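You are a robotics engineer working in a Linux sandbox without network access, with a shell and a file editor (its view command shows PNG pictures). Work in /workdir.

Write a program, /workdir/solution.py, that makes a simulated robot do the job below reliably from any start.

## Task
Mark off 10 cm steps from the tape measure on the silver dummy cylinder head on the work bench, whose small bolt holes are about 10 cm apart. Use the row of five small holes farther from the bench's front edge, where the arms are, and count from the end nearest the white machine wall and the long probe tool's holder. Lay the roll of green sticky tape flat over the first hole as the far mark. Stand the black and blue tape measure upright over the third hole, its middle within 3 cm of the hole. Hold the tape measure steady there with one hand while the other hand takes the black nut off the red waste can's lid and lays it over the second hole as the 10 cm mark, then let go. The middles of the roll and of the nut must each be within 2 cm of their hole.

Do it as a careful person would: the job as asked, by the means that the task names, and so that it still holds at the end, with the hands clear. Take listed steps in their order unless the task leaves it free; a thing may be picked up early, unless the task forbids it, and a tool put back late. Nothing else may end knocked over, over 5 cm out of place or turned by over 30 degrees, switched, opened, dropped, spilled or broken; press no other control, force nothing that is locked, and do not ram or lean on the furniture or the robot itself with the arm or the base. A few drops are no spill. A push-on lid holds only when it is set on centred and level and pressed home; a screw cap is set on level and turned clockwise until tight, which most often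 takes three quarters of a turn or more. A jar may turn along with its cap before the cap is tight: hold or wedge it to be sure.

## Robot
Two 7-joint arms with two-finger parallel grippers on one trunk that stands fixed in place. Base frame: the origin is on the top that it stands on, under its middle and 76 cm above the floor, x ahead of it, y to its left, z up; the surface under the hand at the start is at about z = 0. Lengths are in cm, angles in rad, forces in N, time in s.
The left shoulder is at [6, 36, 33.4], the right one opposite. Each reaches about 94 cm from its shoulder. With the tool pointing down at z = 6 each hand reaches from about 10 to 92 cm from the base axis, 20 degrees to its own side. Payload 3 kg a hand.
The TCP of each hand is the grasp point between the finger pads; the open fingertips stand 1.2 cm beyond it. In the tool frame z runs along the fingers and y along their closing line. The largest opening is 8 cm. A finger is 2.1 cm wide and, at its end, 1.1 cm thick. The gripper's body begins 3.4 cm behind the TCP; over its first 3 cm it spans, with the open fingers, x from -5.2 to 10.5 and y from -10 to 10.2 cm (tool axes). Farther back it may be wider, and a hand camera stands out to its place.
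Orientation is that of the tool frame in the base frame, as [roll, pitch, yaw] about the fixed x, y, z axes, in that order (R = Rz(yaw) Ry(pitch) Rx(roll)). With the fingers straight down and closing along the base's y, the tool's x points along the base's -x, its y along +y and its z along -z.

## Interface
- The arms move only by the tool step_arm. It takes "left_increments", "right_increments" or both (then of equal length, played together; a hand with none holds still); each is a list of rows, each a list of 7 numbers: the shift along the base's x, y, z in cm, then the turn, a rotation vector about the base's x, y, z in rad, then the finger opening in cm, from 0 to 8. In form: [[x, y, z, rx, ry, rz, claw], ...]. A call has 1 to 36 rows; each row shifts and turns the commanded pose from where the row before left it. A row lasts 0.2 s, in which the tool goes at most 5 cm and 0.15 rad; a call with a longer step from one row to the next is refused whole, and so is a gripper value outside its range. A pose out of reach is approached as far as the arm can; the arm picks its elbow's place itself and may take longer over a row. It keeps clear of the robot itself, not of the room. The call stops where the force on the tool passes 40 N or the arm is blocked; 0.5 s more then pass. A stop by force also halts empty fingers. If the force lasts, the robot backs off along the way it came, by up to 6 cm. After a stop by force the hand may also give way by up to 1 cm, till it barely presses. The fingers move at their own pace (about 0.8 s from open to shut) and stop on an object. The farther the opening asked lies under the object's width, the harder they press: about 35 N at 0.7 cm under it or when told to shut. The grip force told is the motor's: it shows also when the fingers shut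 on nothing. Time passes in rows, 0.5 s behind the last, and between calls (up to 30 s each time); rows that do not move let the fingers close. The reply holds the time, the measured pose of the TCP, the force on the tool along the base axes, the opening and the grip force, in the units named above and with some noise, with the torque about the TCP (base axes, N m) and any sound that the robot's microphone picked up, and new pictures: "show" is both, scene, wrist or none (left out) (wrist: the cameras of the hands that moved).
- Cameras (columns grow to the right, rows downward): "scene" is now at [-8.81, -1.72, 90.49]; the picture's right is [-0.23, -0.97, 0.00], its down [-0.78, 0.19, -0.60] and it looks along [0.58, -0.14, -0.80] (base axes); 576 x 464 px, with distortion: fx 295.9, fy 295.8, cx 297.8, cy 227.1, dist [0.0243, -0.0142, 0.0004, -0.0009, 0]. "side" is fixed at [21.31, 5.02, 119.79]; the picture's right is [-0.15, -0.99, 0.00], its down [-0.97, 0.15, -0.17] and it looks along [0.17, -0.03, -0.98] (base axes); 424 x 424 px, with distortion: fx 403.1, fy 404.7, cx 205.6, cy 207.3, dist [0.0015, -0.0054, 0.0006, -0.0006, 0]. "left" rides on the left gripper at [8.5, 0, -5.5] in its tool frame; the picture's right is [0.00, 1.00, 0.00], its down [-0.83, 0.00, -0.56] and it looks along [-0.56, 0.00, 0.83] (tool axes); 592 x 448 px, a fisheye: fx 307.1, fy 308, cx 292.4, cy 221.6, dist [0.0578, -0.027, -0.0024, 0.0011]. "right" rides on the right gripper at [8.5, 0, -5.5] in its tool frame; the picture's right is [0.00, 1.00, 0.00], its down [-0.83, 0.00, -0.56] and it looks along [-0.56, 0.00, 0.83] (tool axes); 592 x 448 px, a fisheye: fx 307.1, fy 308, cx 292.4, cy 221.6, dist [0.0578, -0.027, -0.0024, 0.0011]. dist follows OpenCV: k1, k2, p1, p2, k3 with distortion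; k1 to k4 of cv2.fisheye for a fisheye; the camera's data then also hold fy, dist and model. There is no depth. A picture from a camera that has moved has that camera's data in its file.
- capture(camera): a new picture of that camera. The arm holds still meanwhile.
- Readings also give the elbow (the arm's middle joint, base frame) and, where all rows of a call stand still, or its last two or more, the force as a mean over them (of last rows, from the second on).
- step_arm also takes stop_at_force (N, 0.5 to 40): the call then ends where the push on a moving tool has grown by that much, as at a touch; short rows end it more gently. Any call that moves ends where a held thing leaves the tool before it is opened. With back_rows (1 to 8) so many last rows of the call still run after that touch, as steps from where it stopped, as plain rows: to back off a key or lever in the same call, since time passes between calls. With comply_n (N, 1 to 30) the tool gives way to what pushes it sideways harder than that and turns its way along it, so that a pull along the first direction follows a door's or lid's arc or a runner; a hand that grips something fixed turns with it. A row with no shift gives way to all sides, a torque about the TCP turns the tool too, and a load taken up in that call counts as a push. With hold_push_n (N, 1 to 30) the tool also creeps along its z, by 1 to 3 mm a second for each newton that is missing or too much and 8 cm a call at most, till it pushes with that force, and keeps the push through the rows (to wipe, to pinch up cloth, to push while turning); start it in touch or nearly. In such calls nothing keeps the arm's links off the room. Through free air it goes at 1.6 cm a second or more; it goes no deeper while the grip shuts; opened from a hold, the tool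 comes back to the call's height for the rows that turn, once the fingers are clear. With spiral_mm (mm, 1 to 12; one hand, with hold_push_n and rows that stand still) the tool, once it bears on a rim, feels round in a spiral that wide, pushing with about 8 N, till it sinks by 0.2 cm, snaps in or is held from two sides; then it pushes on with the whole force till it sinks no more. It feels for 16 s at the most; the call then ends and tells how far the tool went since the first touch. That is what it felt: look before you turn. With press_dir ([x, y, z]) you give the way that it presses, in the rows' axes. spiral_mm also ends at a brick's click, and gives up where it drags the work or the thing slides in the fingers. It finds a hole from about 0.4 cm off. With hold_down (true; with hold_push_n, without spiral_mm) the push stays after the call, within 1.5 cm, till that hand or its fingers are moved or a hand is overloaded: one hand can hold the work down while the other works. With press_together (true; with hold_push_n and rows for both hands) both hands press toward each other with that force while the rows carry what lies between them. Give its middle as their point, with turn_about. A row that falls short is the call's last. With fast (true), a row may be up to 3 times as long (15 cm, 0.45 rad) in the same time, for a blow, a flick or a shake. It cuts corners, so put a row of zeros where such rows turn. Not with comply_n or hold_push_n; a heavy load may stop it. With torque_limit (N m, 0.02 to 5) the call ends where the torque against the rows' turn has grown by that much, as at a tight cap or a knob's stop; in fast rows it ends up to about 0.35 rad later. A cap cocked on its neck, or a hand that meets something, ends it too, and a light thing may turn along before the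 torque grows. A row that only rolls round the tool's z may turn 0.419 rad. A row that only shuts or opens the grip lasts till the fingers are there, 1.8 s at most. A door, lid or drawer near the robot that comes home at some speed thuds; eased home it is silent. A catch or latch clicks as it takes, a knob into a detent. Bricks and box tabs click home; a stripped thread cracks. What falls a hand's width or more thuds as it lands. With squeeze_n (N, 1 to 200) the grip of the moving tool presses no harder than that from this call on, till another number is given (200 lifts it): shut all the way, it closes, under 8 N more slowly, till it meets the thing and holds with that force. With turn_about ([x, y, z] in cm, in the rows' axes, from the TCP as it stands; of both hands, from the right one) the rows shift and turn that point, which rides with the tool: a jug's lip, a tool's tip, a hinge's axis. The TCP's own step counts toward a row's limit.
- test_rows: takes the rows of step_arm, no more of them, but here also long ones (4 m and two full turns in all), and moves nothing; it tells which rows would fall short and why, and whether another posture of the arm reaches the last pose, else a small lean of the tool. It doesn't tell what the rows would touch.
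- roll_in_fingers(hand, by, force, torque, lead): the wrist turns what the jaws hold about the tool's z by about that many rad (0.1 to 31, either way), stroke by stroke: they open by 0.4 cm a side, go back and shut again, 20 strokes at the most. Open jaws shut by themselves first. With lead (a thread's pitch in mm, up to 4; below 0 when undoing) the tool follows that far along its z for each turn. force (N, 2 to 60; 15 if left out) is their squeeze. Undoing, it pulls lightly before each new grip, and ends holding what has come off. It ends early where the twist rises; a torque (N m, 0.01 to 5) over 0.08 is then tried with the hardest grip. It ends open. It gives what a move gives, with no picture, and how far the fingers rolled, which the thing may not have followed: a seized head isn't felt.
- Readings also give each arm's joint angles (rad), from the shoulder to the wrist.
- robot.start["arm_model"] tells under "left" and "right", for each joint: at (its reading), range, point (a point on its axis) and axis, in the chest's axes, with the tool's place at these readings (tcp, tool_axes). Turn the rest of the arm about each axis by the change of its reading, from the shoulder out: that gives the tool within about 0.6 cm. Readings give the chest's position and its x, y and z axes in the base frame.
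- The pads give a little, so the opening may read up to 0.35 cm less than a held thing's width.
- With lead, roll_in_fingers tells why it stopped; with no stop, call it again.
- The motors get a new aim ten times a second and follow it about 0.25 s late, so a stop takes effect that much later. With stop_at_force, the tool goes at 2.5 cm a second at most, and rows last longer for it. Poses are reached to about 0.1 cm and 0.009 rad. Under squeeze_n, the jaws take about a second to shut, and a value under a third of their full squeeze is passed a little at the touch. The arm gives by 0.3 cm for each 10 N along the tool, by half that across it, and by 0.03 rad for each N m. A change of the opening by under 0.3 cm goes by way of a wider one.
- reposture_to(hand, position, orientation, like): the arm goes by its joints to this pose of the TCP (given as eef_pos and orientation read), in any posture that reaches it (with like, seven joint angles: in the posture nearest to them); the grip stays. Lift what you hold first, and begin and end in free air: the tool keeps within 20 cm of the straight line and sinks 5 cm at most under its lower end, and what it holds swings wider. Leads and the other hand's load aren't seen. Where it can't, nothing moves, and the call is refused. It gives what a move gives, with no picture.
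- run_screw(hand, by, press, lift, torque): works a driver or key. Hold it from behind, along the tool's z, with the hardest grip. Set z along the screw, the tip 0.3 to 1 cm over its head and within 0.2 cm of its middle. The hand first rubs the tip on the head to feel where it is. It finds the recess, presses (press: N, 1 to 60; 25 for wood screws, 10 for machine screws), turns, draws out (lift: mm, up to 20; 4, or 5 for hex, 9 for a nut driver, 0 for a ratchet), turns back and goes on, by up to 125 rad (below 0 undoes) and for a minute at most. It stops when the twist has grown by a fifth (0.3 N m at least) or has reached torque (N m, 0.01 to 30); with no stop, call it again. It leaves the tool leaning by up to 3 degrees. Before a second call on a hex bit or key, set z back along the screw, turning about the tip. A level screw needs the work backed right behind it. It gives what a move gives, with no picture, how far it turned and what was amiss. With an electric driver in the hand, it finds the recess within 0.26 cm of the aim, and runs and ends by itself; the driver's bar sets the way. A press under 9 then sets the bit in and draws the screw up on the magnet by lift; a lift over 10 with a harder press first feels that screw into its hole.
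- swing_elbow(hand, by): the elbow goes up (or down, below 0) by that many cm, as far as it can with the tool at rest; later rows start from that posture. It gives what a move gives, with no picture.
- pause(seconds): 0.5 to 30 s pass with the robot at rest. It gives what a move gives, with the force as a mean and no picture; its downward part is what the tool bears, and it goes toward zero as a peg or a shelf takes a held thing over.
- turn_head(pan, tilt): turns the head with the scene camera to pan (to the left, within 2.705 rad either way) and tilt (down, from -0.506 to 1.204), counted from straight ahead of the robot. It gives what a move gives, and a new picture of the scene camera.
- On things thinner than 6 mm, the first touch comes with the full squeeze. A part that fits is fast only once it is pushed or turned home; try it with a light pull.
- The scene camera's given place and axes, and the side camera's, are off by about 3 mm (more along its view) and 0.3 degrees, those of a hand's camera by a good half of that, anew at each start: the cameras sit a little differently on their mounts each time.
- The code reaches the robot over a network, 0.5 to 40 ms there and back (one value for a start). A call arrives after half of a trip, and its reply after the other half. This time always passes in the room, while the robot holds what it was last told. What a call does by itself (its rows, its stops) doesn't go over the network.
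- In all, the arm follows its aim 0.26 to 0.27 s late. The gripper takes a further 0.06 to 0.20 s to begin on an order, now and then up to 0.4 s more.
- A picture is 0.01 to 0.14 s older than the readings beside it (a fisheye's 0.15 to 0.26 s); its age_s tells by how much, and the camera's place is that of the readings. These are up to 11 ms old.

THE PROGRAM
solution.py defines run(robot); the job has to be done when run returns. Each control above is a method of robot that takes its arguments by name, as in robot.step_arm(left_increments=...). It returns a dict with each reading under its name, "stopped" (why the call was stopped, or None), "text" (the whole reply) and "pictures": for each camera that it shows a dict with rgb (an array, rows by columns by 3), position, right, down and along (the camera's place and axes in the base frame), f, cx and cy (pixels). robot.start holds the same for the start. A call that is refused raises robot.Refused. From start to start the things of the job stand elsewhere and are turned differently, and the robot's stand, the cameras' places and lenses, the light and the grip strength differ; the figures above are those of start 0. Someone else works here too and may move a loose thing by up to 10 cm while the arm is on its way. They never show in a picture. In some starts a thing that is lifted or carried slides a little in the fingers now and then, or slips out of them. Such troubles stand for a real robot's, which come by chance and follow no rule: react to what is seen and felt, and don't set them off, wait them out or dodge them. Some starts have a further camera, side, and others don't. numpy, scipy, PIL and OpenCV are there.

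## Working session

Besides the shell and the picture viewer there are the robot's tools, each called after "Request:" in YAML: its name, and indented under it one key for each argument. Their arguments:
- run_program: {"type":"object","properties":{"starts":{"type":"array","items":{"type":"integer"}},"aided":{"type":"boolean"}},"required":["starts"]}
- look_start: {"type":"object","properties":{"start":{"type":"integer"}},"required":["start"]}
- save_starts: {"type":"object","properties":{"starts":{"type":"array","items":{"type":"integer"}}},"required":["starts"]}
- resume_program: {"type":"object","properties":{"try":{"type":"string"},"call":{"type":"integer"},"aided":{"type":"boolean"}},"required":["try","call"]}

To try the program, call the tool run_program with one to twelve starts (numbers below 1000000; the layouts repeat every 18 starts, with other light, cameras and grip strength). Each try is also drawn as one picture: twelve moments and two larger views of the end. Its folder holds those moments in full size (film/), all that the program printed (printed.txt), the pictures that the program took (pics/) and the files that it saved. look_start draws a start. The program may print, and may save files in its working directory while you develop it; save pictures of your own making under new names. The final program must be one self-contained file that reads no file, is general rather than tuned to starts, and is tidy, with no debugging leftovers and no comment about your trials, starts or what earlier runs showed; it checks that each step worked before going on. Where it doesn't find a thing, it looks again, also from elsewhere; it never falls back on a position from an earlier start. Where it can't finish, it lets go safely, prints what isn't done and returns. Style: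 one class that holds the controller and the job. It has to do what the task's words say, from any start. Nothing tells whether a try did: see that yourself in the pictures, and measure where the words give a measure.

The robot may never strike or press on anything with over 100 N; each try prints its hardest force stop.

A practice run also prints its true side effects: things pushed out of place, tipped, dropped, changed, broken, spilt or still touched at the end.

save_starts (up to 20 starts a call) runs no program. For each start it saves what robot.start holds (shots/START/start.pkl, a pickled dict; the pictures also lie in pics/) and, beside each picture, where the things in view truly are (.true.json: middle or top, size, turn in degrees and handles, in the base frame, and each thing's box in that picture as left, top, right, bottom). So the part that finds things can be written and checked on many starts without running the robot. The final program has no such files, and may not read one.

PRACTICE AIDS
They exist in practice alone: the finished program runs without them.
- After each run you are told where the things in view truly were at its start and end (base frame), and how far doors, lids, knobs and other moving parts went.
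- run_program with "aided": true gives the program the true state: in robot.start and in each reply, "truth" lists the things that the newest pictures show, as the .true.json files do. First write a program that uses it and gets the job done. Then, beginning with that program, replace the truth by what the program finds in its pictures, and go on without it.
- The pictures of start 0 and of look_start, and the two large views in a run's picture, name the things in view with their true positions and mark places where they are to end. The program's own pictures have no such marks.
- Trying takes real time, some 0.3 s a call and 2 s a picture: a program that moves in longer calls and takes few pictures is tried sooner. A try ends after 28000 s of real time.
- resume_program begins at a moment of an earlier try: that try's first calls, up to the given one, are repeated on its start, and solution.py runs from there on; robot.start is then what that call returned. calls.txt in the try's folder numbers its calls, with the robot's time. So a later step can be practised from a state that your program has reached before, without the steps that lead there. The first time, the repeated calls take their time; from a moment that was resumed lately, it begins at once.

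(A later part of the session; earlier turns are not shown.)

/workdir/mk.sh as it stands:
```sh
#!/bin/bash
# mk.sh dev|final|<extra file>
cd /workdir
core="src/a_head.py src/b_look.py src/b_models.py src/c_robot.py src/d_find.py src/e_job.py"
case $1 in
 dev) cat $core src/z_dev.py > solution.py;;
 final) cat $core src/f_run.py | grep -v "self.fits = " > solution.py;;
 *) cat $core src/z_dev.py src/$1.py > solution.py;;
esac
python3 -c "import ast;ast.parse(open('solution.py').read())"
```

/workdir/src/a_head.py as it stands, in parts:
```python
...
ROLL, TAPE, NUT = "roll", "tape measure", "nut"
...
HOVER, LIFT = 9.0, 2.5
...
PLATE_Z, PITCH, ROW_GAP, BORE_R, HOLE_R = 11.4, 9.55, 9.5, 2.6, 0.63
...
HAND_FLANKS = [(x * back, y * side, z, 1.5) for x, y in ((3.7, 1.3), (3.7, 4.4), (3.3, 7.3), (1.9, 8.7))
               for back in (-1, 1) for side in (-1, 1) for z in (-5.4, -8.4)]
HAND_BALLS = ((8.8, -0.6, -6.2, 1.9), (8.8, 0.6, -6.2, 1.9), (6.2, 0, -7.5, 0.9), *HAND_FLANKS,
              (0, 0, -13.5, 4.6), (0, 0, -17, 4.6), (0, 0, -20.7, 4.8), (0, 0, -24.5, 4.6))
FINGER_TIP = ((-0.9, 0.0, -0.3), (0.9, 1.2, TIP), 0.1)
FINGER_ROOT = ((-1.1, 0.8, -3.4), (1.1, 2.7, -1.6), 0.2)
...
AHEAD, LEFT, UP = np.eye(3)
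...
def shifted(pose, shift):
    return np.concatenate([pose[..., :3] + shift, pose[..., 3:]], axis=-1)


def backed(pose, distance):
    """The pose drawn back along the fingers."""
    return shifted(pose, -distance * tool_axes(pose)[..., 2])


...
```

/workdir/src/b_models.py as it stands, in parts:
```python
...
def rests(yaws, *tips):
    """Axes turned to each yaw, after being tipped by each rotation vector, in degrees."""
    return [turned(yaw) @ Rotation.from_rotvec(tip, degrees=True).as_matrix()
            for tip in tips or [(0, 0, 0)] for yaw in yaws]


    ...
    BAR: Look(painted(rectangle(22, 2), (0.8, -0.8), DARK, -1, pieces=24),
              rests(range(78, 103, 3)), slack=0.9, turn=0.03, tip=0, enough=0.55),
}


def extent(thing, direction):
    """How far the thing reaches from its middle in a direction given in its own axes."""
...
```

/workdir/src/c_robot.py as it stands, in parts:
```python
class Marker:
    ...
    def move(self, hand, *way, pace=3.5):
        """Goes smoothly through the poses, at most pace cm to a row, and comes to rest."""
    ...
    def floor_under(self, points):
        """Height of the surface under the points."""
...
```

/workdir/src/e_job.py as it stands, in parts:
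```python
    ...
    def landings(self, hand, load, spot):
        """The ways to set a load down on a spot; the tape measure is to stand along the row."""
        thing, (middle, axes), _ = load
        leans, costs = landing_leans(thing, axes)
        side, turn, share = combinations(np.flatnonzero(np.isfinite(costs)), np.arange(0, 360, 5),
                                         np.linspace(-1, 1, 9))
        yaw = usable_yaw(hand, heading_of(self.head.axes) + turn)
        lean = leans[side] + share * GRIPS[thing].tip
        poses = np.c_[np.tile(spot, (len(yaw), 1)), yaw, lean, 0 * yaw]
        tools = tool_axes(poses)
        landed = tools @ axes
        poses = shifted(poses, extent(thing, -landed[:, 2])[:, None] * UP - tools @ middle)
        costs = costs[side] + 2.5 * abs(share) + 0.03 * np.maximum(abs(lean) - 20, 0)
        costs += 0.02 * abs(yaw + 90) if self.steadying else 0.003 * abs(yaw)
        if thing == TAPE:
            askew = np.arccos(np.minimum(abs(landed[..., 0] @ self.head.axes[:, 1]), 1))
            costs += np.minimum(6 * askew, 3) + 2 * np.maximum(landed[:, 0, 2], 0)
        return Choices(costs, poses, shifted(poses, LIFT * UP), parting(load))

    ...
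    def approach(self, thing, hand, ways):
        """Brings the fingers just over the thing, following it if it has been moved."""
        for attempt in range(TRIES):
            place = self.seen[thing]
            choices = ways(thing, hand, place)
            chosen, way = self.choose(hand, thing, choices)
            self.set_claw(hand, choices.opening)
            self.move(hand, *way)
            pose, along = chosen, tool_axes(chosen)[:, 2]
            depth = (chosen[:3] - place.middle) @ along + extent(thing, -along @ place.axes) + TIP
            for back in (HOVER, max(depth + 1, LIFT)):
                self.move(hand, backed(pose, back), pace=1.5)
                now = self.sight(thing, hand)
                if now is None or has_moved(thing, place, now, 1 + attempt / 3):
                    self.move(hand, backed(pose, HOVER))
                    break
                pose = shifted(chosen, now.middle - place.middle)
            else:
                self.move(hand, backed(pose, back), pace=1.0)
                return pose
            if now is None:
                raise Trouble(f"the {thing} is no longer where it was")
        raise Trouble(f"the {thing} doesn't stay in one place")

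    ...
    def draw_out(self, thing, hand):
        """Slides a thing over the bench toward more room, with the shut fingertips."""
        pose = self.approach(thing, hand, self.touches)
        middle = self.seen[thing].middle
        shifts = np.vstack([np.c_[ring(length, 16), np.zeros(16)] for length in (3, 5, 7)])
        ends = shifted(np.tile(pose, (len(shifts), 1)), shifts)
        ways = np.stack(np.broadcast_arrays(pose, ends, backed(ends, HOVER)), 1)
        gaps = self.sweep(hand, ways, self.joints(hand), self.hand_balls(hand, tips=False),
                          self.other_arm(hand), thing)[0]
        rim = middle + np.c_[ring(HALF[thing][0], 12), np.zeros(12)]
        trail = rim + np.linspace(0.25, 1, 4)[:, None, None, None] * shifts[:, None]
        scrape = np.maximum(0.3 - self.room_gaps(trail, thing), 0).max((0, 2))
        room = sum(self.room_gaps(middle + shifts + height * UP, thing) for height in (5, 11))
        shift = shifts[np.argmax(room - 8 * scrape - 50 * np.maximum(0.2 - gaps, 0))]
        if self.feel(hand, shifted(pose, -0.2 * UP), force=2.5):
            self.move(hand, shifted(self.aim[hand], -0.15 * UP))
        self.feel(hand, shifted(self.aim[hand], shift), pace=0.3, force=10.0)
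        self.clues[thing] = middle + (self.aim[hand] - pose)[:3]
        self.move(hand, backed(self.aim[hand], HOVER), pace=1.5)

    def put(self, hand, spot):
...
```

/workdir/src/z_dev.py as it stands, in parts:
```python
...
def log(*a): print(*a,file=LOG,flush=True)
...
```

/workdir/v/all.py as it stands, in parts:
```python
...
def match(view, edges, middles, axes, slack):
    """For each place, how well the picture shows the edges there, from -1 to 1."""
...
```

View /workdir/v/flip.png

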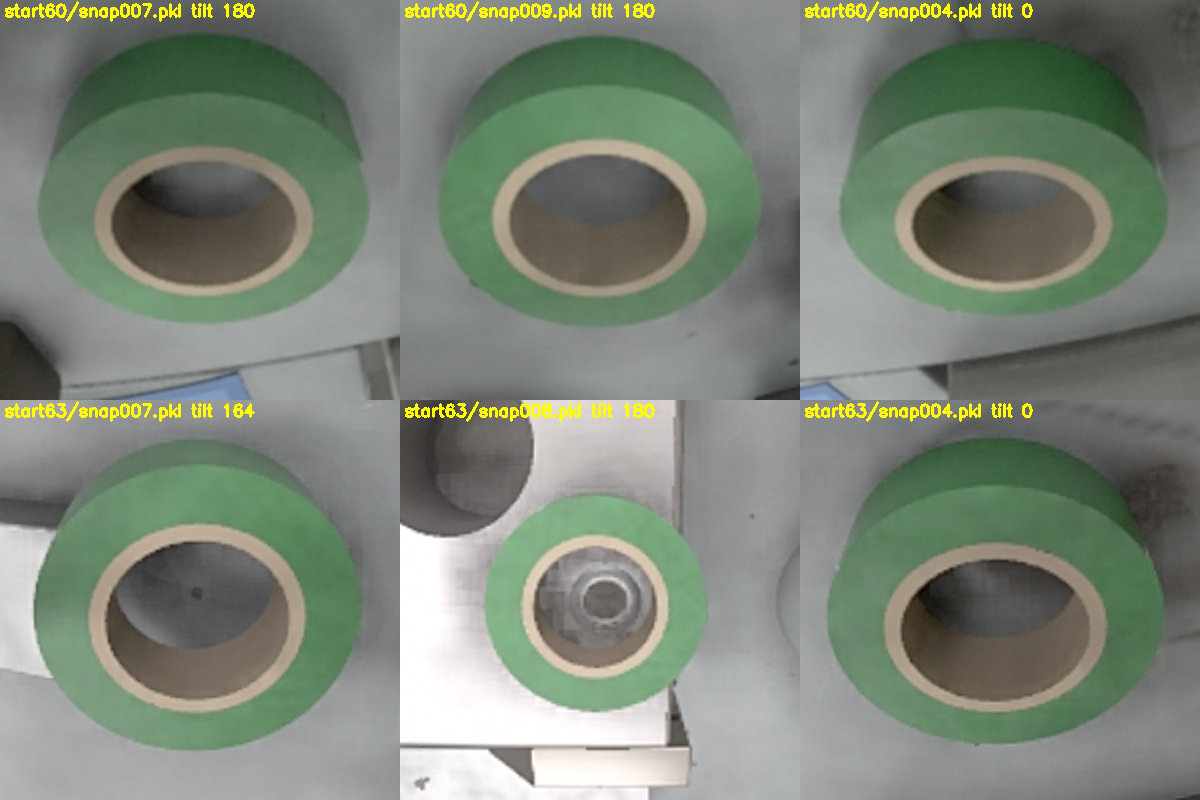

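```bash
cd /workdir && for s in 61 62; do echo == $s; sed -n '/FUMBLE/,$p' runs/022_start$s/log.txt | awk '/STEP call 98|STEP call 73/{exit} {print}' | grep -v "^ find\|^STEP" | sed 's/ q \[[^]]*\]//' | cut -c1-170 | awk -F'[][]' '{split($2,a,","); if (a[3]<12 || $0 !~ /^  t/) print}' | cut -c1-150; done; sed -n '/FUMBLE/,/missed/p' runs/022_start60/log.txt | tail -8 | cut -c1-200
```

```text
== 61
FUMBLE [45.0, 1.5, 12.9]
TROUBLE dropped
 choose right roll [42.84, 1.54, 21.24, 0.0, 6.0, 0.0] [[45.0, 1.0, 19.0, 0.0], [45.0, 2.0, 19.0, 0.0], [44.0, 2.0, 20.0, 0.0], [44.0, 2.0, 20.0, 0.0]
 choose right roll [44.88, 1.71, 2.62, 90.0, -10.0, 20.0] [[43.0, 2.0, 21.0, 0.0], [44.0, 2.0, 19.0, 18.0], [45.0, 2.0, 17.0, 36.0], [46.0, 3.0, 15.0,
  t125.8 right [47.99, 3.25, 11.02, 89.67, -10.14, 20.14] w0.0 F[0.7, 0.0, -0.6] M[0.01, 0.0, -0.01]  
  t127.2 right [47.9, 3.23, 11.0, 89.67, -10.14, 20.14] w0.0 F[0.0, 0.0, -0.9] M[0.01, 0.05, 0.02]  
  t131.8 right [46.02, 2.12, 4.98, 89.67, -10.14, 20.14] w0.0 F[0.0, 0.1, 0.0] M[0.02, 0.01, 0.0]  
  t135.6 right [46.01, 2.13, 5.05, 89.67, -10.14, 20.14] w0.0 F[-0.5, 0.5, -0.2] M[0.01, 0.07, 0.01]  
  t141.1 right [45.0, 1.71, 2.43, 89.67, -10.14, 20.14] w0.0 F[0.0, 1.1, 0.5] M[0.03, 0.02, 0.01]  
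  t143.7 right [46.15, 4.52, 2.4, 89.81, -10.13, 20.03] w0.0 F[-0.4, -1.0, 3.8] M[0.01, -0.06, 0.0]  
  t146.8 right [49.13, 6.07, 10.7, 89.67, -10.14, 20.14] w0.0 F[-1.1, -0.1, 0.3] M[-0.02, -0.01, 0.0]  
TROUBLE there was no room to grip the roll
 choose right roll [45.9, 2.19, 21.24, 80.0, 6.0, 0.0] [[49.0, 6.0, 17.0, 90.0], [47.0, 6.0, 17.0, 90.0], [46.0, 4.0, 18.0, 85.0], [45.0, 5.0, 20.0, 8
 choose right roll [46.46, 4.06, 1.67, 14.81, -15.0, 0.0] [[46.0, 2.0, 21.0, 80.0], [46.0, 3.0, 19.0, 67.0], [47.0, 3.0, 17.0, 54.0], [48.0, 4.0, 15.0
  t179.9 right [48.77, 4.66, 10.31, 14.69, -15.01, 0.03] w7.99 F[-0.2, 0.3, -0.4] M[-0.03, 0.0, -0.01]  
  t181.2 right [48.69, 4.66, 10.32, 14.69, -15.01, 0.03] w7.99 F[-0.3, 0.4, -1.0] M[0.05, 0.0, 0.01]  
  t186.3 right [47.12, 4.32, 4.69, 14.81, -15.01, 0.02] w7.99 F[-0.2, -0.7, -0.5] M[0.0, -0.05, -0.01]  
  t190.5 right [47.04, 4.33, 4.84, 14.81, -15.01, 0.02] w7.99 F[-0.1, -0.4, 0.4] M[0.0, 0.03, 0.03]  
  t193.4 right [46.53, 4.21, 2.65, 14.68, -15.13, 0.09] w7.99 F[0.7, -0.5, 1.4] M[0.05, 0.04, -0.01] stopped in row 12 (right hand): the force on the 
  t196.6 right [48.75, 4.82, 11.35, 14.7, -15.01, 0.02] w7.99 F[-0.5, 0.8, 0.6] M[-0.02, -0.02, 0.0]  
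TROUBLE the fingers missed the roll
 choose right roll [46.51, 4.25, 2.04, 199.67, 15.0, -2.44] [[50.0, 5.0, 17.0, 15.0], [49.0, 5.0, 17.0, 16.0], [49.0, 4.0, 16.0, 18.0], [49.0, 4.0, 17
  t242.4 right [48.85, 4.55, 10.6, 199.38, 15.14, -2.69] w7.99 F[0.1, 0.0, 0.5] M[0.0, -0.03, 0.01]  
  t243.8 right [48.86, 4.7, 10.71, 199.38, 15.14, -2.69] w7.99 F[0.6, -0.2, -0.2] M[-0.01, 0.03, 0.01]  
  t249.1 right [47.64, 4.72, 4.75, 199.38, 15.14, -2.69] w7.99 F[0.1, -0.2, -0.6] M[0.01, -0.01, 0.02]  
  t252.9 right [47.65, 4.72, 4.76, 199.38, 15.14, -2.69] w7.99 F[0.0, 1.1, -0.9] M[-0.02, -0.03, -0.02]  
  t255.9 right [46.81, 4.59, 1.87, 199.38, 15.2, -2.69] w7.99 F[-0.4, -0.5, -0.3] M[0.0, 0.03, -0.06]  
  t257.5 right [46.81, 4.6, 1.87, 199.68, 15.2, -2.63] w6.09 F[-1.1, -0.4, -0.2] M[-0.02, 0.01, 0.03]  
 choose right roll [36.78, -6.61, 13.07, 19.93, 15.74, 0.0] [[47.0, 5.0, 4.0, 200.0], [48.0, 4.0, 11.0, 195.0], [50.0, 3.0, 17.0, 18.0], [49.0, -2.0, 
== 62
FUMBLE [44.0, 1.8, 12.9]
TROUBLE dropped
 choose right roll [41.88, 1.76, 21.24, 0.0, 6.0, 0.0] [[42.0, 2.0, 19.0, 0.0], [42.0, 2.0, 19.0, 0.0], [42.0, 2.0, 20.0, 0.0], [42.0, 2.0, 20.0, 0.0]
 choose left roll [44.21, 1.9, 2.62, -105.0, 10.0, -20.0] [[42.0, 27.0, 55.0, 0.0], [43.0, 22.0, 46.0, -21.0], [44.0, 17.0, 37.0, -42.0], [45.0, 12.0,
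  t131.7 left [47.53, 2.84, 11.03, -104.74, 9.9, -20.26] w0.0 F[0.0, -0.3, -0.3] M[0.0, 0.0, 0.01]  
  t133.1 left [47.62, 2.52, 10.88, -104.74, 9.9, -20.26] w0.0 F[-0.1, -0.2, -0.7] M[-0.01, 0.01, -0.01]  
  t137.8 left [45.28, 2.33, 5.08, -104.74, 9.9, -20.26] w0.0 F[-0.1, -0.6, 0.3] M[0.0, 0.02, 0.01]  
  t141.5 left [45.24, 2.19, 4.7, -104.74, 9.9, -20.26] w0.0 F[-0.6, -0.3, 0.1] M[-0.01, -0.03, 0.0]  
  t146.7 left [44.41, 2.14, 2.44, -104.74, 9.9, -20.26] w0.0 F[-0.8, 0.4, 0.9] M[0.01, -0.03, 0.0] stopped in row 23 (left hand): the force on the too
  t148.0 left [44.37, 2.1, 2.41, -104.7, 9.89, -20.1] w0.0 F[1.6, -0.3, 2.0] M[-0.02, -0.02, -0.03]  
  t150.6 left [45.52, 4.88, 2.41, -104.79, 9.88, -19.93] w0.0 F[-0.5, -1.7, 2.5] M[0.0, -0.08, -0.03]  
  t153.7 left [48.87, 5.57, 10.45, -104.83, 9.89, -20.15] w0.0 F[0.1, 0.7, 0.0] M[0.01, -0.01, -0.03]  
TROUBLE there was no room to grip the roll
 choose left roll [45.81, 6.79, 21.24, -100.0, 6.0, 0.0] [[49.0, 6.0, 16.0, -105.0], [48.0, 6.0, 16.0, -105.0], [47.0, 6.0, 17.0, -106.0], [47.0, 7.0,
 choose right roll [45.26, 4.8, 2.51, -45.0, 0.0, -20.0] [[42.0, -45.0, 52.0, 0.0], [43.0, -35.0, 44.0, -9.0], [44.0, -24.0, 36.0, -18.0], [45.0, -14.
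  t200.8 right [47.46, 7.05, 11.13, -44.91, -0.3, -19.97] w0.0 F[0.1, -0.1, 0.2] M[0.0, -0.04, -0.02]  
  t202.1 right [47.52, 6.93, 10.91, -44.91, -0.3, -19.97] w0.0 F[0.0, 0.0, 0.6] M[0.01, 0.02, -0.01]  
  t207.7 right [45.76, 5.17, 4.83, -44.91, -0.3, -19.97] w0.0 F[1.0, 0.2, 0.3] M[-0.03, 0.01, 0.02]  
  t212.1 right [47.3, 6.69, 11.15, -44.91, -0.3, -19.97] w0.0 F[-0.3, -0.1, 0.5] M[0.0, -0.01, 0.02]  
TROUBLE the roll is no longer where it was
 choose right roll [43.16, 3.81, 21.24, 20.0, 6.0, 0.0] [[49.0, 8.0, 17.0, -45.0], [48.0, 7.0, 18.0, -32.0], [47.0, 6.0, 19.0, -19.0], [45.0, 6.0, 19.
 choose right roll [45.6, 4.56, 2.41, 15.0, -20.0, 0.0] [[43.0, 4.0, 21.0, 20.0], [44.0, 4.0, 19.0, 19.0], [45.0, 4.0, 17.0, 18.0], [46.0, 5.0, 15.0, 
  t239.1 right [48.42, 5.29, 10.77, 15.15, -20.23, 0.19] w0.0 F[0.4, -0.9, 1.1] M[-0.05, 0.03, 0.01]  
  t240.4 right [48.67, 5.33, 11.0, 15.15, -20.23, 0.19] w0.0 F[-0.9, -0.4, -0.2] M[0.02, 0.01, 0.01]  
  t246.4 right [46.46, 4.95, 4.71, 15.15, -20.23, 0.19] w0.0 F[0.8, -0.2, -0.9] M[0.03, 0.01, -0.01]  
  t251.2 right [46.35, 4.73, 4.82, 15.15, -20.23, 0.19] w0.0 F[0.1, -0.4, 0.7] M[-0.02, 0.03, -0.04]  
  t256.6 right [45.79, 4.54, 2.55, 15.15, -20.23, 0.19] w0.0 F[0.6, 0.6, -0.4] M[0.02, 0.01, 0.04] stopped in row 23 (right hand): the force on the to
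  t257.9 right [45.79, 4.46, 2.5, 15.11, -20.23, 0.3] w0.0 F[0.6, 0.3, 2.2] M[0.05, 0.03, -0.04]  
  t260.4 right [46.81, 1.72, 2.41, 15.15, -20.23, 0.19] w0.0 F[0.8, 0.0, -0.4] M[-0.01, 0.01, 0.02]  
  t263.6 right [49.79, 2.47, 10.8, 15.17, -20.4, -0.19] w0.0 F[-0.2, 0.4, -1.0] M[-0.01, 0.0, 0.05]  
TROUBLE there was no room to grip the roll
 choose right roll [44.57, 0.86, 21.24, 20.0, 6.0, 0.0] [[50.0, 2.0, 17.0, 15.0], [50.0, 2.0, 17.0, 15.0], [50.0, 2.0, 18.0, 17.0], [48.0, 2.0, 19.0, 
 choose right roll [46.71, 1.91, 2.49, 225.0, 10.0, -10.0] [[45.0, 1.0, 21.0, 20.0], [46.0, 1.0, 19.0, 61.0], [46.0, 1.0, 17.0, 102.0], [47.0, 1.0, 15
  t304.2 right [49.08, 1.91, 10.99, 224.92, 9.84, -10.31] w0.0 F[0.5, 0.2, 0.4] M[0.02, 0.01, 0.0]  ['hardest press of base, trunk or arm so far: 32 N
  t305.6 right [48.99, 2.05, 11.22, 224.92, 9.84, -10.31] w0.0 F[0.8, -0.1, -0.6] M[0.0, 0.05, -0.02]  ['hardest press of base, trunk or arm so far: 3
  t310.3 right [47.29, 1.99, 5.05, 224.92, 9.84, -10.31] w0.0 F[-0.1, 0.0, -0.5] M[0.04, 0.02, 0.03]  ['hardest press of base, trunk or arm so far: 32
  t313.9 right [47.38, 1.98, 4.84, 224.92, 9.84, -10.31] w0.0 F[0.3, 0.3, 0.7] M[0.02, 0.0, 0.0]  ['hardest press of base, trunk or arm so far: 32 N']
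  t319.0 right [46.78, 2.04, 2.21, 224.92, 9.84, -10.31] w0.0 F[0.3, -0.2, 0.5] M[0.02, 0.02, 0.0]  ['hardest press of base, trunk or arm so far: 32 N
  t321.5 right [49.65, 3.11, 2.24, 224.92, 9.84, -10.31] w0.0 F[-0.4, -0.7, -0.7] M[-0.03, -0.03, -0.01]  ['hardest press of base, trunk or arm so far
  t324.7 right [51.84, 3.07, 10.83, 224.92, 9.84, -10.31] w0.0 F[-0.1, 0.3, 0.0] M[-0.02, -0.01, 0.01]  ['hardest press of base, trunk or arm so far: 
TROUBLE there was no room to grip the roll
 choose right roll [47.67, 1.79, 21.24, 220.0, -6.0, 0.0] [[52.0, 3.0, 17.0, 225.0], [51.0, 2.0, 17.0, 223.0], [49.0, 2.0, 18.0, 223.0], [49.0, 1.0, 1
  t123.3 right [53.94, -1.24, 10.5, -15.62, -0.17, 0.09] w7.99 F[-0.2, 0.5, 0.4] M[0.01, 0.03, 0.04] q [0.2, 0.5, 0.4, 2.1, -0.3, 0.6, 1.1]  
 find#6 roll 1.02/0.22 [53.93, -1.08, 0.9] yaw -13 tilt 0 | err [-0.07, 0.02, -0.1] yaw 16.0 tilt 180
  t128.2 right [53.96, -1.13, 4.06, -15.73, -0.17, 0.09] w7.99 F[-0.7, 0.7, -0.4] M[0.02, 0.04, 0.01] q [0.3, 0.6, 0.3, 2.0, -0.4, 0.5, 1.2]  
 find#7 roll 1.02/0.28 [53.96, -1.04, 0.9] yaw 2 tilt 0 | err [-0.04, 0.06, -0.1] yaw 16.0 tilt 180
  t132.5 right [53.97, -1.05, 3.95, -15.62, -0.17, 0.09] w7.99 F[0.2, 0.7, 0.5] M[0.0, 0.0, 0.0] q [0.3, 0.7, 0.3, 2.0, -0.4, 0.5, 1.2]  
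  t134.4 right [53.87, -1.0, 2.8, -15.73, -0.17, 0.03] w7.99 F[-0.7, 0.9, 0.2] M[-0.06, -0.01, -0.04] q [0.3, 0.7, 0.3, 2.0, -0.4, 0.5, 1.2] stopped in row 7 (right hand): the force on the tool change
  t137.5 right [53.93, -0.98, 11.77, -15.73, -0.17, 0.09] w7.99 F[0.8, 0.3, -1.2] M[0.01, 0.04, 0.0] q [0.2, 0.5, 0.4, 2.1, -0.3, 0.7, 1.1]  
TROUBLE the fingers missed the roll
```

```bash
cd /workdir && grep -n -B4 -A1 -m1 "hardest" runs/022_start62/log.txt | cut -c1-420; grep -l hardest runs/0[12]*/log.txt; for f in $(grep -l hardest runs/0[12]*/log.txt); do echo $f; grep -B2 -m1 "hardest" $f | cut -c1-330; done
```

```text
78-  t257.9 right [45.79, 4.46, 2.5, 15.11, -20.23, 0.3] w0.0 F[0.6, 0.3, 2.2] M[0.05, 0.03, -0.04] q [0.7, 0.7, 0.1, 1.9, 0.2, 0.9, 0.4]  
79-  t260.4 right [46.81, 1.72, 2.41, 15.15, -20.23, 0.19] w0.0 F[0.8, 0.0, -0.4] M[-0.01, 0.01, 0.02] q [0.7, 0.7, 0.1, 1.9, 0.2, 0.9, 0.3]  
80-  t263.6 right [49.79, 2.47, 10.8, 15.17, -20.4, -0.19] w0.0 F[-0.2, 0.4, -1.0] M[-0.01, 0.0, 0.05] q [0.6, 0.6, 0.0, 1.8, 0.1, 1.1, 0.3]  
81-TROUBLE there was no room to grip the roll
82:  t266.7 right [49.84, 2.54, 16.81, 15.33, -20.4, -0.3] w0.0 F[-1.0, -0.5, 0.0] M[0.02, -0.01, 0.0] q [0.6, 0.5, 0.0, 1.8, 0.1, 1.2, 0.4]  ['the right wrist leant on something, up to 33 N', 'hardest press of base, trunk or arm so far: 32 N']
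83-STEP call 77 t 266.7 missing ['roll'] steady False cpu 118
runs/013_start19/log.txt
runs/018_start54/log.txt
runs/022_start62/log.txt
runs/013_start19/log.txt
STEP call 0 t 392.8 missing ['nut'] steady True cpu 1
  t400.7 left [41.03, 15.96, 42.91, 0.02, -9.51, 0.03] w7.97 F[0.3, -0.2, 0.2] M[0.0, 0.02, 0.02] q [-0.1, -0.5, 0.5, 2.2, 0.3, 1.5, 0.3]  ['stops so far: 3, the hardest at 54 N']
runs/018_start54/log.txt
  t768.9 left [51.83, -11.83, 10.91, -185.4, 27.79, 0.18] w3.0 F[-0.7, 0.8, 0.6] M[-0.02, -0.01, 0.03] q [0.5, 0.9, 0.4, 1.3, -0.0, 1.4, -2.5]  
TROUBLE the left hand has no room at the nut
  t798.7 left [53.62, -12.61, 15.71, -186.21, 28.19, 0.18] w3.0 F[0.1, 0.1, -0.2] M[-0.02, -0.02, 0.0] q [0.5, 0.9, 0.4, 1.1, -0.0, 1.5, -2.5] stopped in row 12 (left hand): the arm was blocked (hand on something outside); the commanded pose is now the  ['the left wrist leant on something, up to 44 N', 'hardest press of base, tr
runs/022_start62/log.txt
  t263.6 right [49.79, 2.47, 10.8, 15.17, -20.4, -0.19] w0.0 F[-0.2, 0.4, -1.0] M[-0.01, 0.0, 0.05] q [0.6, 0.6, 0.0, 1.8, 0.1, 1.1, 0.3]  
TROUBLE there was no room to grip the roll
  t266.7 right [49.84, 2.54, 16.81, 15.33, -20.4, -0.3] w0.0 F[-1.0, -0.5, 0.0] M[0.02, -0.01, 0.0] q [0.6, 0.5, 0.0, 1.8, 0.1, 1.2, 0.4]  ['the right wrist leant on something, up to 33 N', 'hardest press of base, trunk or arm so far: 32 N']
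```

```bash
cd /workdir && python3 - <<'E'
p='src/a_head.py'; s=open(p).read()
s=s.replace('''HAND_BALLS = ((8.8, -0.6, -6.2, 1.9), (8.8, 0.6, -6.2, 1.9), (6.2, 0, -7.5, 0.9), *HAND_FLANKS,
              (0, 0, -13.5, 4.6), (0, 0, -17, 4.6), (0, 0, -20.7, 4.8), (0, 0, -24.5, 4.6))
''','''WRIST_CAP = [(2.6 * np.cos(turn), 2.6 * np.sin(turn), -27, 2.4) for turn in np.arange(8) * np.pi / 4]
HAND_BALLS = ((8.8, -0.6, -6.2, 1.9), (8.8, 0.6, -6.2, 1.9), (6.2, 0, -7.5, 0.9), *HAND_FLANKS,
              (0, 0, -13.5, 4.8), (0, 0, -17, 5.0), (0, 0, -20.7, 5.2), (0, 0, -24, 5.0), *WRIST_CAP)
''')
open(p,'w').write(s)
p='src/e_job.py'; s=open(p).read()
s=s.replace("ways = np.stack(np.broadcast_arrays(pose, ends, backed(ends, HOVER)), 1)","ways = np.stack(np.broadcast_arrays(pose, ends, shifted(ends, HOVER * UP)), 1)")
s=s.replace('''        self.clues[thing] = middle + (self.aim[hand] - pose)[:3]
        self.move(hand, backed(self.aim[hand], HOVER), pace=1.5)
''','''        self.clues[thing] = middle + (self.aim[hand] - pose)[:3]
        self.move(hand, shifted(self.aim[hand], HOVER * UP), pace=1.5)
''')
s=s.replace('''            for back in (HOVER, max(depth + 1, LIFT)):''','''            for back in (HOVER, max(depth + 1, LIFT if choices.opening else 2.5 * LIFT)):''')
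open(p,'w').write(s)
p='src/d_find.py'; s=open(p).read()
s=s.replace('''            if thing == TAPE:
                score -=''','''            if thing == NUT and self.floor_under(place.middle) == PLATE_Z:
                score -= HOLE_LIKENESS
            if thing == TAPE:
                score -=''')
open(p,'w').write(s)
p='src/b_models.py'; s=open(p).read()
s=s.replace('''              rests(range(78, 103, 3)), slack=0.9, turn=0.03, tip=0, enough=0.55),
}
''','''              rests(range(78, 103, 3)), slack=0.9, turn=0.03, tip=0, enough=0.55),
}
# A bare bolt hole looks somewhat like the nut, so on the head the nut has to match this much better.
HOLE_LIKENESS = 0.2
''')
open(p,'w').write(s)
E
grep -n "self.fits" src/*.py; python3 - <<'E'
import re,glob,numpy as np
# nut on head: which looks gave low scores
for d in sorted(glob.glob('/workdir/runs/0[12][0-9]_*')):
    if int(d.split('/')[-1][:3])<14: continue
    try: L=open(d+'/log.txt').read().split('\n')
    except: continue
    for l in L:
        m=re.match(r' find#(\d+) nut (NOT )?([\d.-]+)/([\d.-]+) (\[[^]]*\])',l)
        if m and 11<eval(m[5])[2]<14 and 0.66<float(m[3])<0.83: print(d[-11:],l)
E
```

```text
src/d_find.py:70:        self.fits = sorted(fits, key=lambda found: -found[0])
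014_start25  find#23 nut 0.80/0.61 [37.63, -15.93, 11.78] yaw 30 tilt 0 | err [0.03, -0.03, -0.02] yaw 150.0 tilt 0
014_start27  find#29 nut 0.82/0.55 [38.02, -16.18, 11.78] yaw 23 tilt 0 | err [0.12, 0.02, -0.02] yaw 69.0 tilt 0
015_start31  find#14 nut 0.82/0.63 [37.55, -16.25, 11.78] yaw 33 tilt 0 | err [-0.15, -0.15, -0.02] yaw -90.0 tilt 0
015_start33  find#27 nut 0.82/0.62 [37.77, -21.68, 11.78] yaw 25 tilt 0 | err [0.17, -0.18, -0.02] yaw -29.0 tilt 0
015_start35  find#48 nut 0.80/0.35 [37.63, -21.0, 11.93] yaw 30 tilt 0 | err [-0.07, 0.3, 0.13] yaw -30.0 tilt 0
018_start59  find#26 nut 0.81/0.36 [37.86, -16.51, 11.78] yaw 32 tilt 0 | err [-0.04, 0.09, -0.02] yaw -30.0 tilt 0
018_start59  find#27 nut 0.82/0.60 [38.02, -16.68, 11.78] yaw 29 tilt 0 | err [0.12, -0.08, -0.02] yaw -30.0 tilt 0
```

```bash
cd /workdir && export OMP_NUM_THREADS=1; ls shots | tr '\n' ' '; (python3 mock.py 0 1 2 3 4 5 6 7 8 > m1.txt 2>&1 & python3 mock.py 9 10 11 12 13 14 15 16 17 > m2.txt 2>&1; wait); cat m1.txt m2.txt | grep -v ^Done | sed 's/\[\[[^a-z]*\]\] //g' | cut -c1-330
```

```text
0 1 10 11 12 13 14 15 16 17 2 3 4 5 6 7 8 9 
Still running in the background as job /tmp/bash_jobs.1000/3e568cb6adfa (pid 1647).
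```

```bash
cd /workdir; cat m1.txt m2.txt | grep -v ^Done | sed 's/\[\[[^a-z]*\]\] //g' | cut -c1-330
```

```text
0 r7s | roll r6.1[85, 0, 0] 2.4/1.5 1s ->[0, 0, 0] top18 1.5/3.1 19s r7s | tape r3.2[90, 0, 0] 2.3/0.8 1s ->[90, 0, 0] top19 0.8/2.5 22s [out] | tape r3.2[90, 18, 0] 4.3/2.6 1s r2s | nut l1.6[-59, 4, 0] 1.7/1.7 1s z27.57 ->[-90, 4, 0] top34 1.4/1.6 31s T98 least 0.8
1 r18s | roll r6.1[-1, 15, 0] 2.9/0.4 2s ->[0, 15, 0] top19 -0.3/3.0 18s r5s | tape r3.2[90, 0, 0] 2.7/3.9 1s ->[90, 0, 0] top19 2.4/2.5 19s [out] | tape r3.2[90, 18, 0] 4.3/2.6 1s r2s | nut l1.6[-59, 4, 0] 4.6/1.9 1s z27.57 ->[-90, 4, 0] top34 1.4/1.6 24s T101 least 0.4
2 r13s | roll r6.1[5, 20, 0] 3.3/1.2 2s ->[0, 20, 0] top18 0.3/2.6 47s r25s | tape r3.2[90, 0, 0] 2.9/4.8 2s ->[90, 0, 0] top19 2.5/4.4 55s [out] | tape r3.2[90, 18, 0] 3.9/2.9 2s r12s | nut l1.6[-59, 4, 0] 1.7/1.7 1s z27.57 ->[-90, 4, 0] top34 2.1/1.6 56s T227 least 1.2
3 r10s | roll r6.1[-14, 0, 0] 1.0/1.0 23s ->[-5, 0, 0] top19 1.0/3.1 19s r6s | tape r3.2[90, 0, 0] 2.5/2.2 1s ->[90, 0, 0] top19 2.0/3.4 20s [out] | tape r3.2[90, 18, 0] 3.9/2.5 1s r2s | nut l1.6[-59, 4, 0] 3.1/1.9 1s z27.57 ->[-90, 4, 0] top34 2.5/1.6 21s T110 least 1.0
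4 [out] r8s | roll r6.1[-1, 15, 0] 3.4/1.1 2s ->[0, 15, 0] top18 0.5/3.0 19s r4s | tape r3.2[90, 0, 0] 2.9/4.8 1s ->[90, 0, 0] top19 2.3/4.4 27s [out] | tape r3.2[90, 18, 0] 3.9/2.8 2s r5s | nut l1.6[-59, 4, 0] 3.5/1.9 2s z27.57 ->[-90, 4, 0] top35 2.4/1.6 44s T127 least 1.1
5 r12s | roll r6.1[80, 0, 0] 2.7/2.3 2s ->[20, 0, 0] top18 1.6/2.6 38s r11s | tape r3.2[90, 0, 0] 3.5/5.2 2s ->[90, 0, 0] top19 2.4/3.4 42s [out] | tape r3.2[90, 18, 0] 3.9/2.5 2s r4s | nut l1.6[-59, 4, 0] 5.1/1.9 1s z27.57 ->[-90, 4, 0] top34 2.3/1.6 41s T166 least 1.9
6 r8s | roll r6.1[-22, 5, 0] 2.9/2.2 2s ->[0, 5, 0] top18 1.7/3.1 33s r8s | tape r3.2[90, 0, 0] 3.3/4.8 2s ->[90, 0, 0] top19 2.5/3.5 35s [out] | tape r3.2[90, 18, 0] 3.9/2.5 1s r4s | nut l1.6[-59, 4, 0] 5.7/1.9 1s z27.57 ->[-90, 4, 0] top34 2.3/1.6 40s T146 least 1.9
7 r13s | roll r6.1[91, 0, 0] 3.0/1.0 3s ->[0, 0, 0] top19 1.8/3.1 37s r31s | tape r3.2[90, 0, 0] 4.2/4.7 2s ->[90, 0, 0] top19 2.5/3.3 31s [out] | tape r3.2[90, 18, 0] 3.9/2.5 1s r3s | nut l1.6[-59, 4, 0] 3.8/1.9 1s z27.57 ->[-90, 4, 0] top34 2.5/1.6 22s T152 least 1.9
9 r4s | roll r6.1[-22, 0, 0] 3.1/1.7 1s ->[-5, 0, 0] top18 1.7/3.1 17s r18s | tape r3.2[-90, 0, 0] 5.4/4.4 1s ->[-90, 0, 0] top19 1.3/3.4 22s [out] | tape r3.2[90, 18, 0] 3.9/2.5 1s r3s | nut l1.6[-59, 4, 0] 4.6/1.9 1s z27.57 ->[-90, 4, 0] top33 2.5/1.6 30s T105 least 1.9
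10 r11s | roll r6.1[64, 20, 0] 2.3/1.0 2s ->[0, 20, 0] top19 1.0/2.6 21s r4s | tape r3.2[90, 0, 0] 2.6/4.4 1s ->[90, 0, 0] top19 2.5/4.4 20s [out] | tape r3.2[90, 18, 0] 3.9/2.9 1s r3s | nut l1.6[-59, 4, 0] 4.4/1.9 1s z27.57 ->[-90, 4, 0] top34 2.4/1.6 33s T104 least 1.0
11 r9s | roll r6.1[-28, 0, 0] 2.3/1.2 2s ->[-15, 0, 0] top18 1.6/3.1 40s r24s | tape r3.2[-90, 0, 0] 4.5/1.5 3s ->[-90, 0, 0] top19 1.5/3.4 56s [out] | tape r3.2[90, 18, 0] 3.9/2.5 1s r9s | nut l1.6[-59, 4, 0] 5.3/1.9 5s z27.57 ->[-90, 4, 0] top35 2.3/1.6 56s T217 least 1.5
12 r6s | roll r6.1[-7, 0, 0] 2.6/2.6 1s ->[-5, 0, 0] top17 1.8/3.1 22s r11s | tape r3.2[-90, 0, 0] 5.3/3.7 1s ->[-90, 0, 0] top19 2.5/4.5 19s [out] | tape r3.2[90, 18, 0] 3.9/2.9 1s r2s | nut l1.6[-59, 4, 0] 3.8/1.9 1s z27.57 ->[-90, 4, 0] top34 2.5/1.6 22s T90 least 1.9
13 r4s | roll r6.1[85, 0, 0] 1.4/1.0 1s ->[0, 0, 0] top18 1.2/3.1 21s r5s | tape r3.2[90, 0, 0] 3.0/3.0 1s ->[90, 0, 0] top19 2.5/3.3 16s [out] | tape r3.2[90, 18, 0] 3.9/2.5 0s r2s | nut l1.6[-59, 4, 0] 1.7/1.7 1s z27.57 ->[-90, 4, 0] top35 2.1/1.6 33s T92 least 1.2
14 r14s | roll r6.1[-28, 0, 0] 1.0/1.0 41s ->[-15, 0, 0] top17 1.0/3.1 40s r29s | tape r3.2[-90, 0, 0] 4.1/2.2 2s ->[-90, 0, 0] top19 1.8/3.4 34s [out] | tape r3.2[90, 18, 0] 3.9/2.5 1s r4s | nut l1.6[-59, 4, 0] 5.7/1.9 2s z27.57 ->[-90, 4, 0] top34 2.4/1.6 38s T216 least 1.0
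15 r14s | roll r6.1[-5, -10, 0] 2.5/1.5 2s ->[0, -10, 0] top18 1.5/3.0 32s r36s | tape r3.2[90, 0, 0] 4.0/5.2 2s ->[90, 0, 0] top19 2.5/2.7 34s [out] | tape r3.2[90, 18, 0] 4.3/2.6 1s r5s | nut l1.6[-59, 4, 0] 5.6/1.9 1s z27.57 ->[-90, 4, 0] top35 1.6/1.6 41s T181 least 1.5
16 r10s | roll r6.1[-2, 20, 0] 2.8/1.3 2s ->[0, 20, 0] top19 0.3/2.6 33s r9s | tape r3.2[90, 0, 0] 2.9/4.7 2s ->[90, 0, 0] top19 2.5/3.3 28s [out] | tape r3.2[90, 18, 0] 3.9/2.5 1s r3s | nut l1.6[-59, 4, 0] 4.4/1.9 1s z27.57 ->[-90, 4, 0] top34 2.4/1.6 21s T119 least 1.3
```

```bash
cd /workdir && sleep 100; cat m1.txt m2.txt | grep -c ^Done; cat m1.txt m2.txt | grep "^8 \|^17 " | sed 's/\[\[[^a-z]*\]\] //g' | cut -c1-330; ./mk.sh z_fumble; rm -rf src_v7; cp -r src src_v7
```

```text
18
8 [out] r11s | roll r6.1[-4, 20, 0] 3.6/0.5 3s ->[0, 20, 0] top18 -0.1/2.6 28s [in] r19s | tape r3.2[90, 0, 0] 6.1/3.4 1s ->[90, 0, 0] top19 2.1/3.3 15s [out] | tape r3.2[90, 18, 0] 3.9/2.5 1s r2s | nut l1.6[-59, 4, 0] 3.3/1.9 1s z27.57 ->[-90, 4, 0] top35 2.4/1.6 32s T121 least 0.5
17 r11s | roll r6.1[30, 0, 0] 0.5/0.5 25s ->[20, 0, 0] top16 0.5/2.6 23s r12s | tape r3.2[90, 0, 0] 5.1/3.3 1s ->[90, 0, 0] top19 -0.0/2.6 18s [out] | tape r3.2[90, 18, 0] 4.3/2.6 1s r3s | nut l1.6[-59, 4, 0] 4.7/1.9 1s z27.57 ->[-90, 4, 0] top35 1.4/1.6 43s T147 least 0.5
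```

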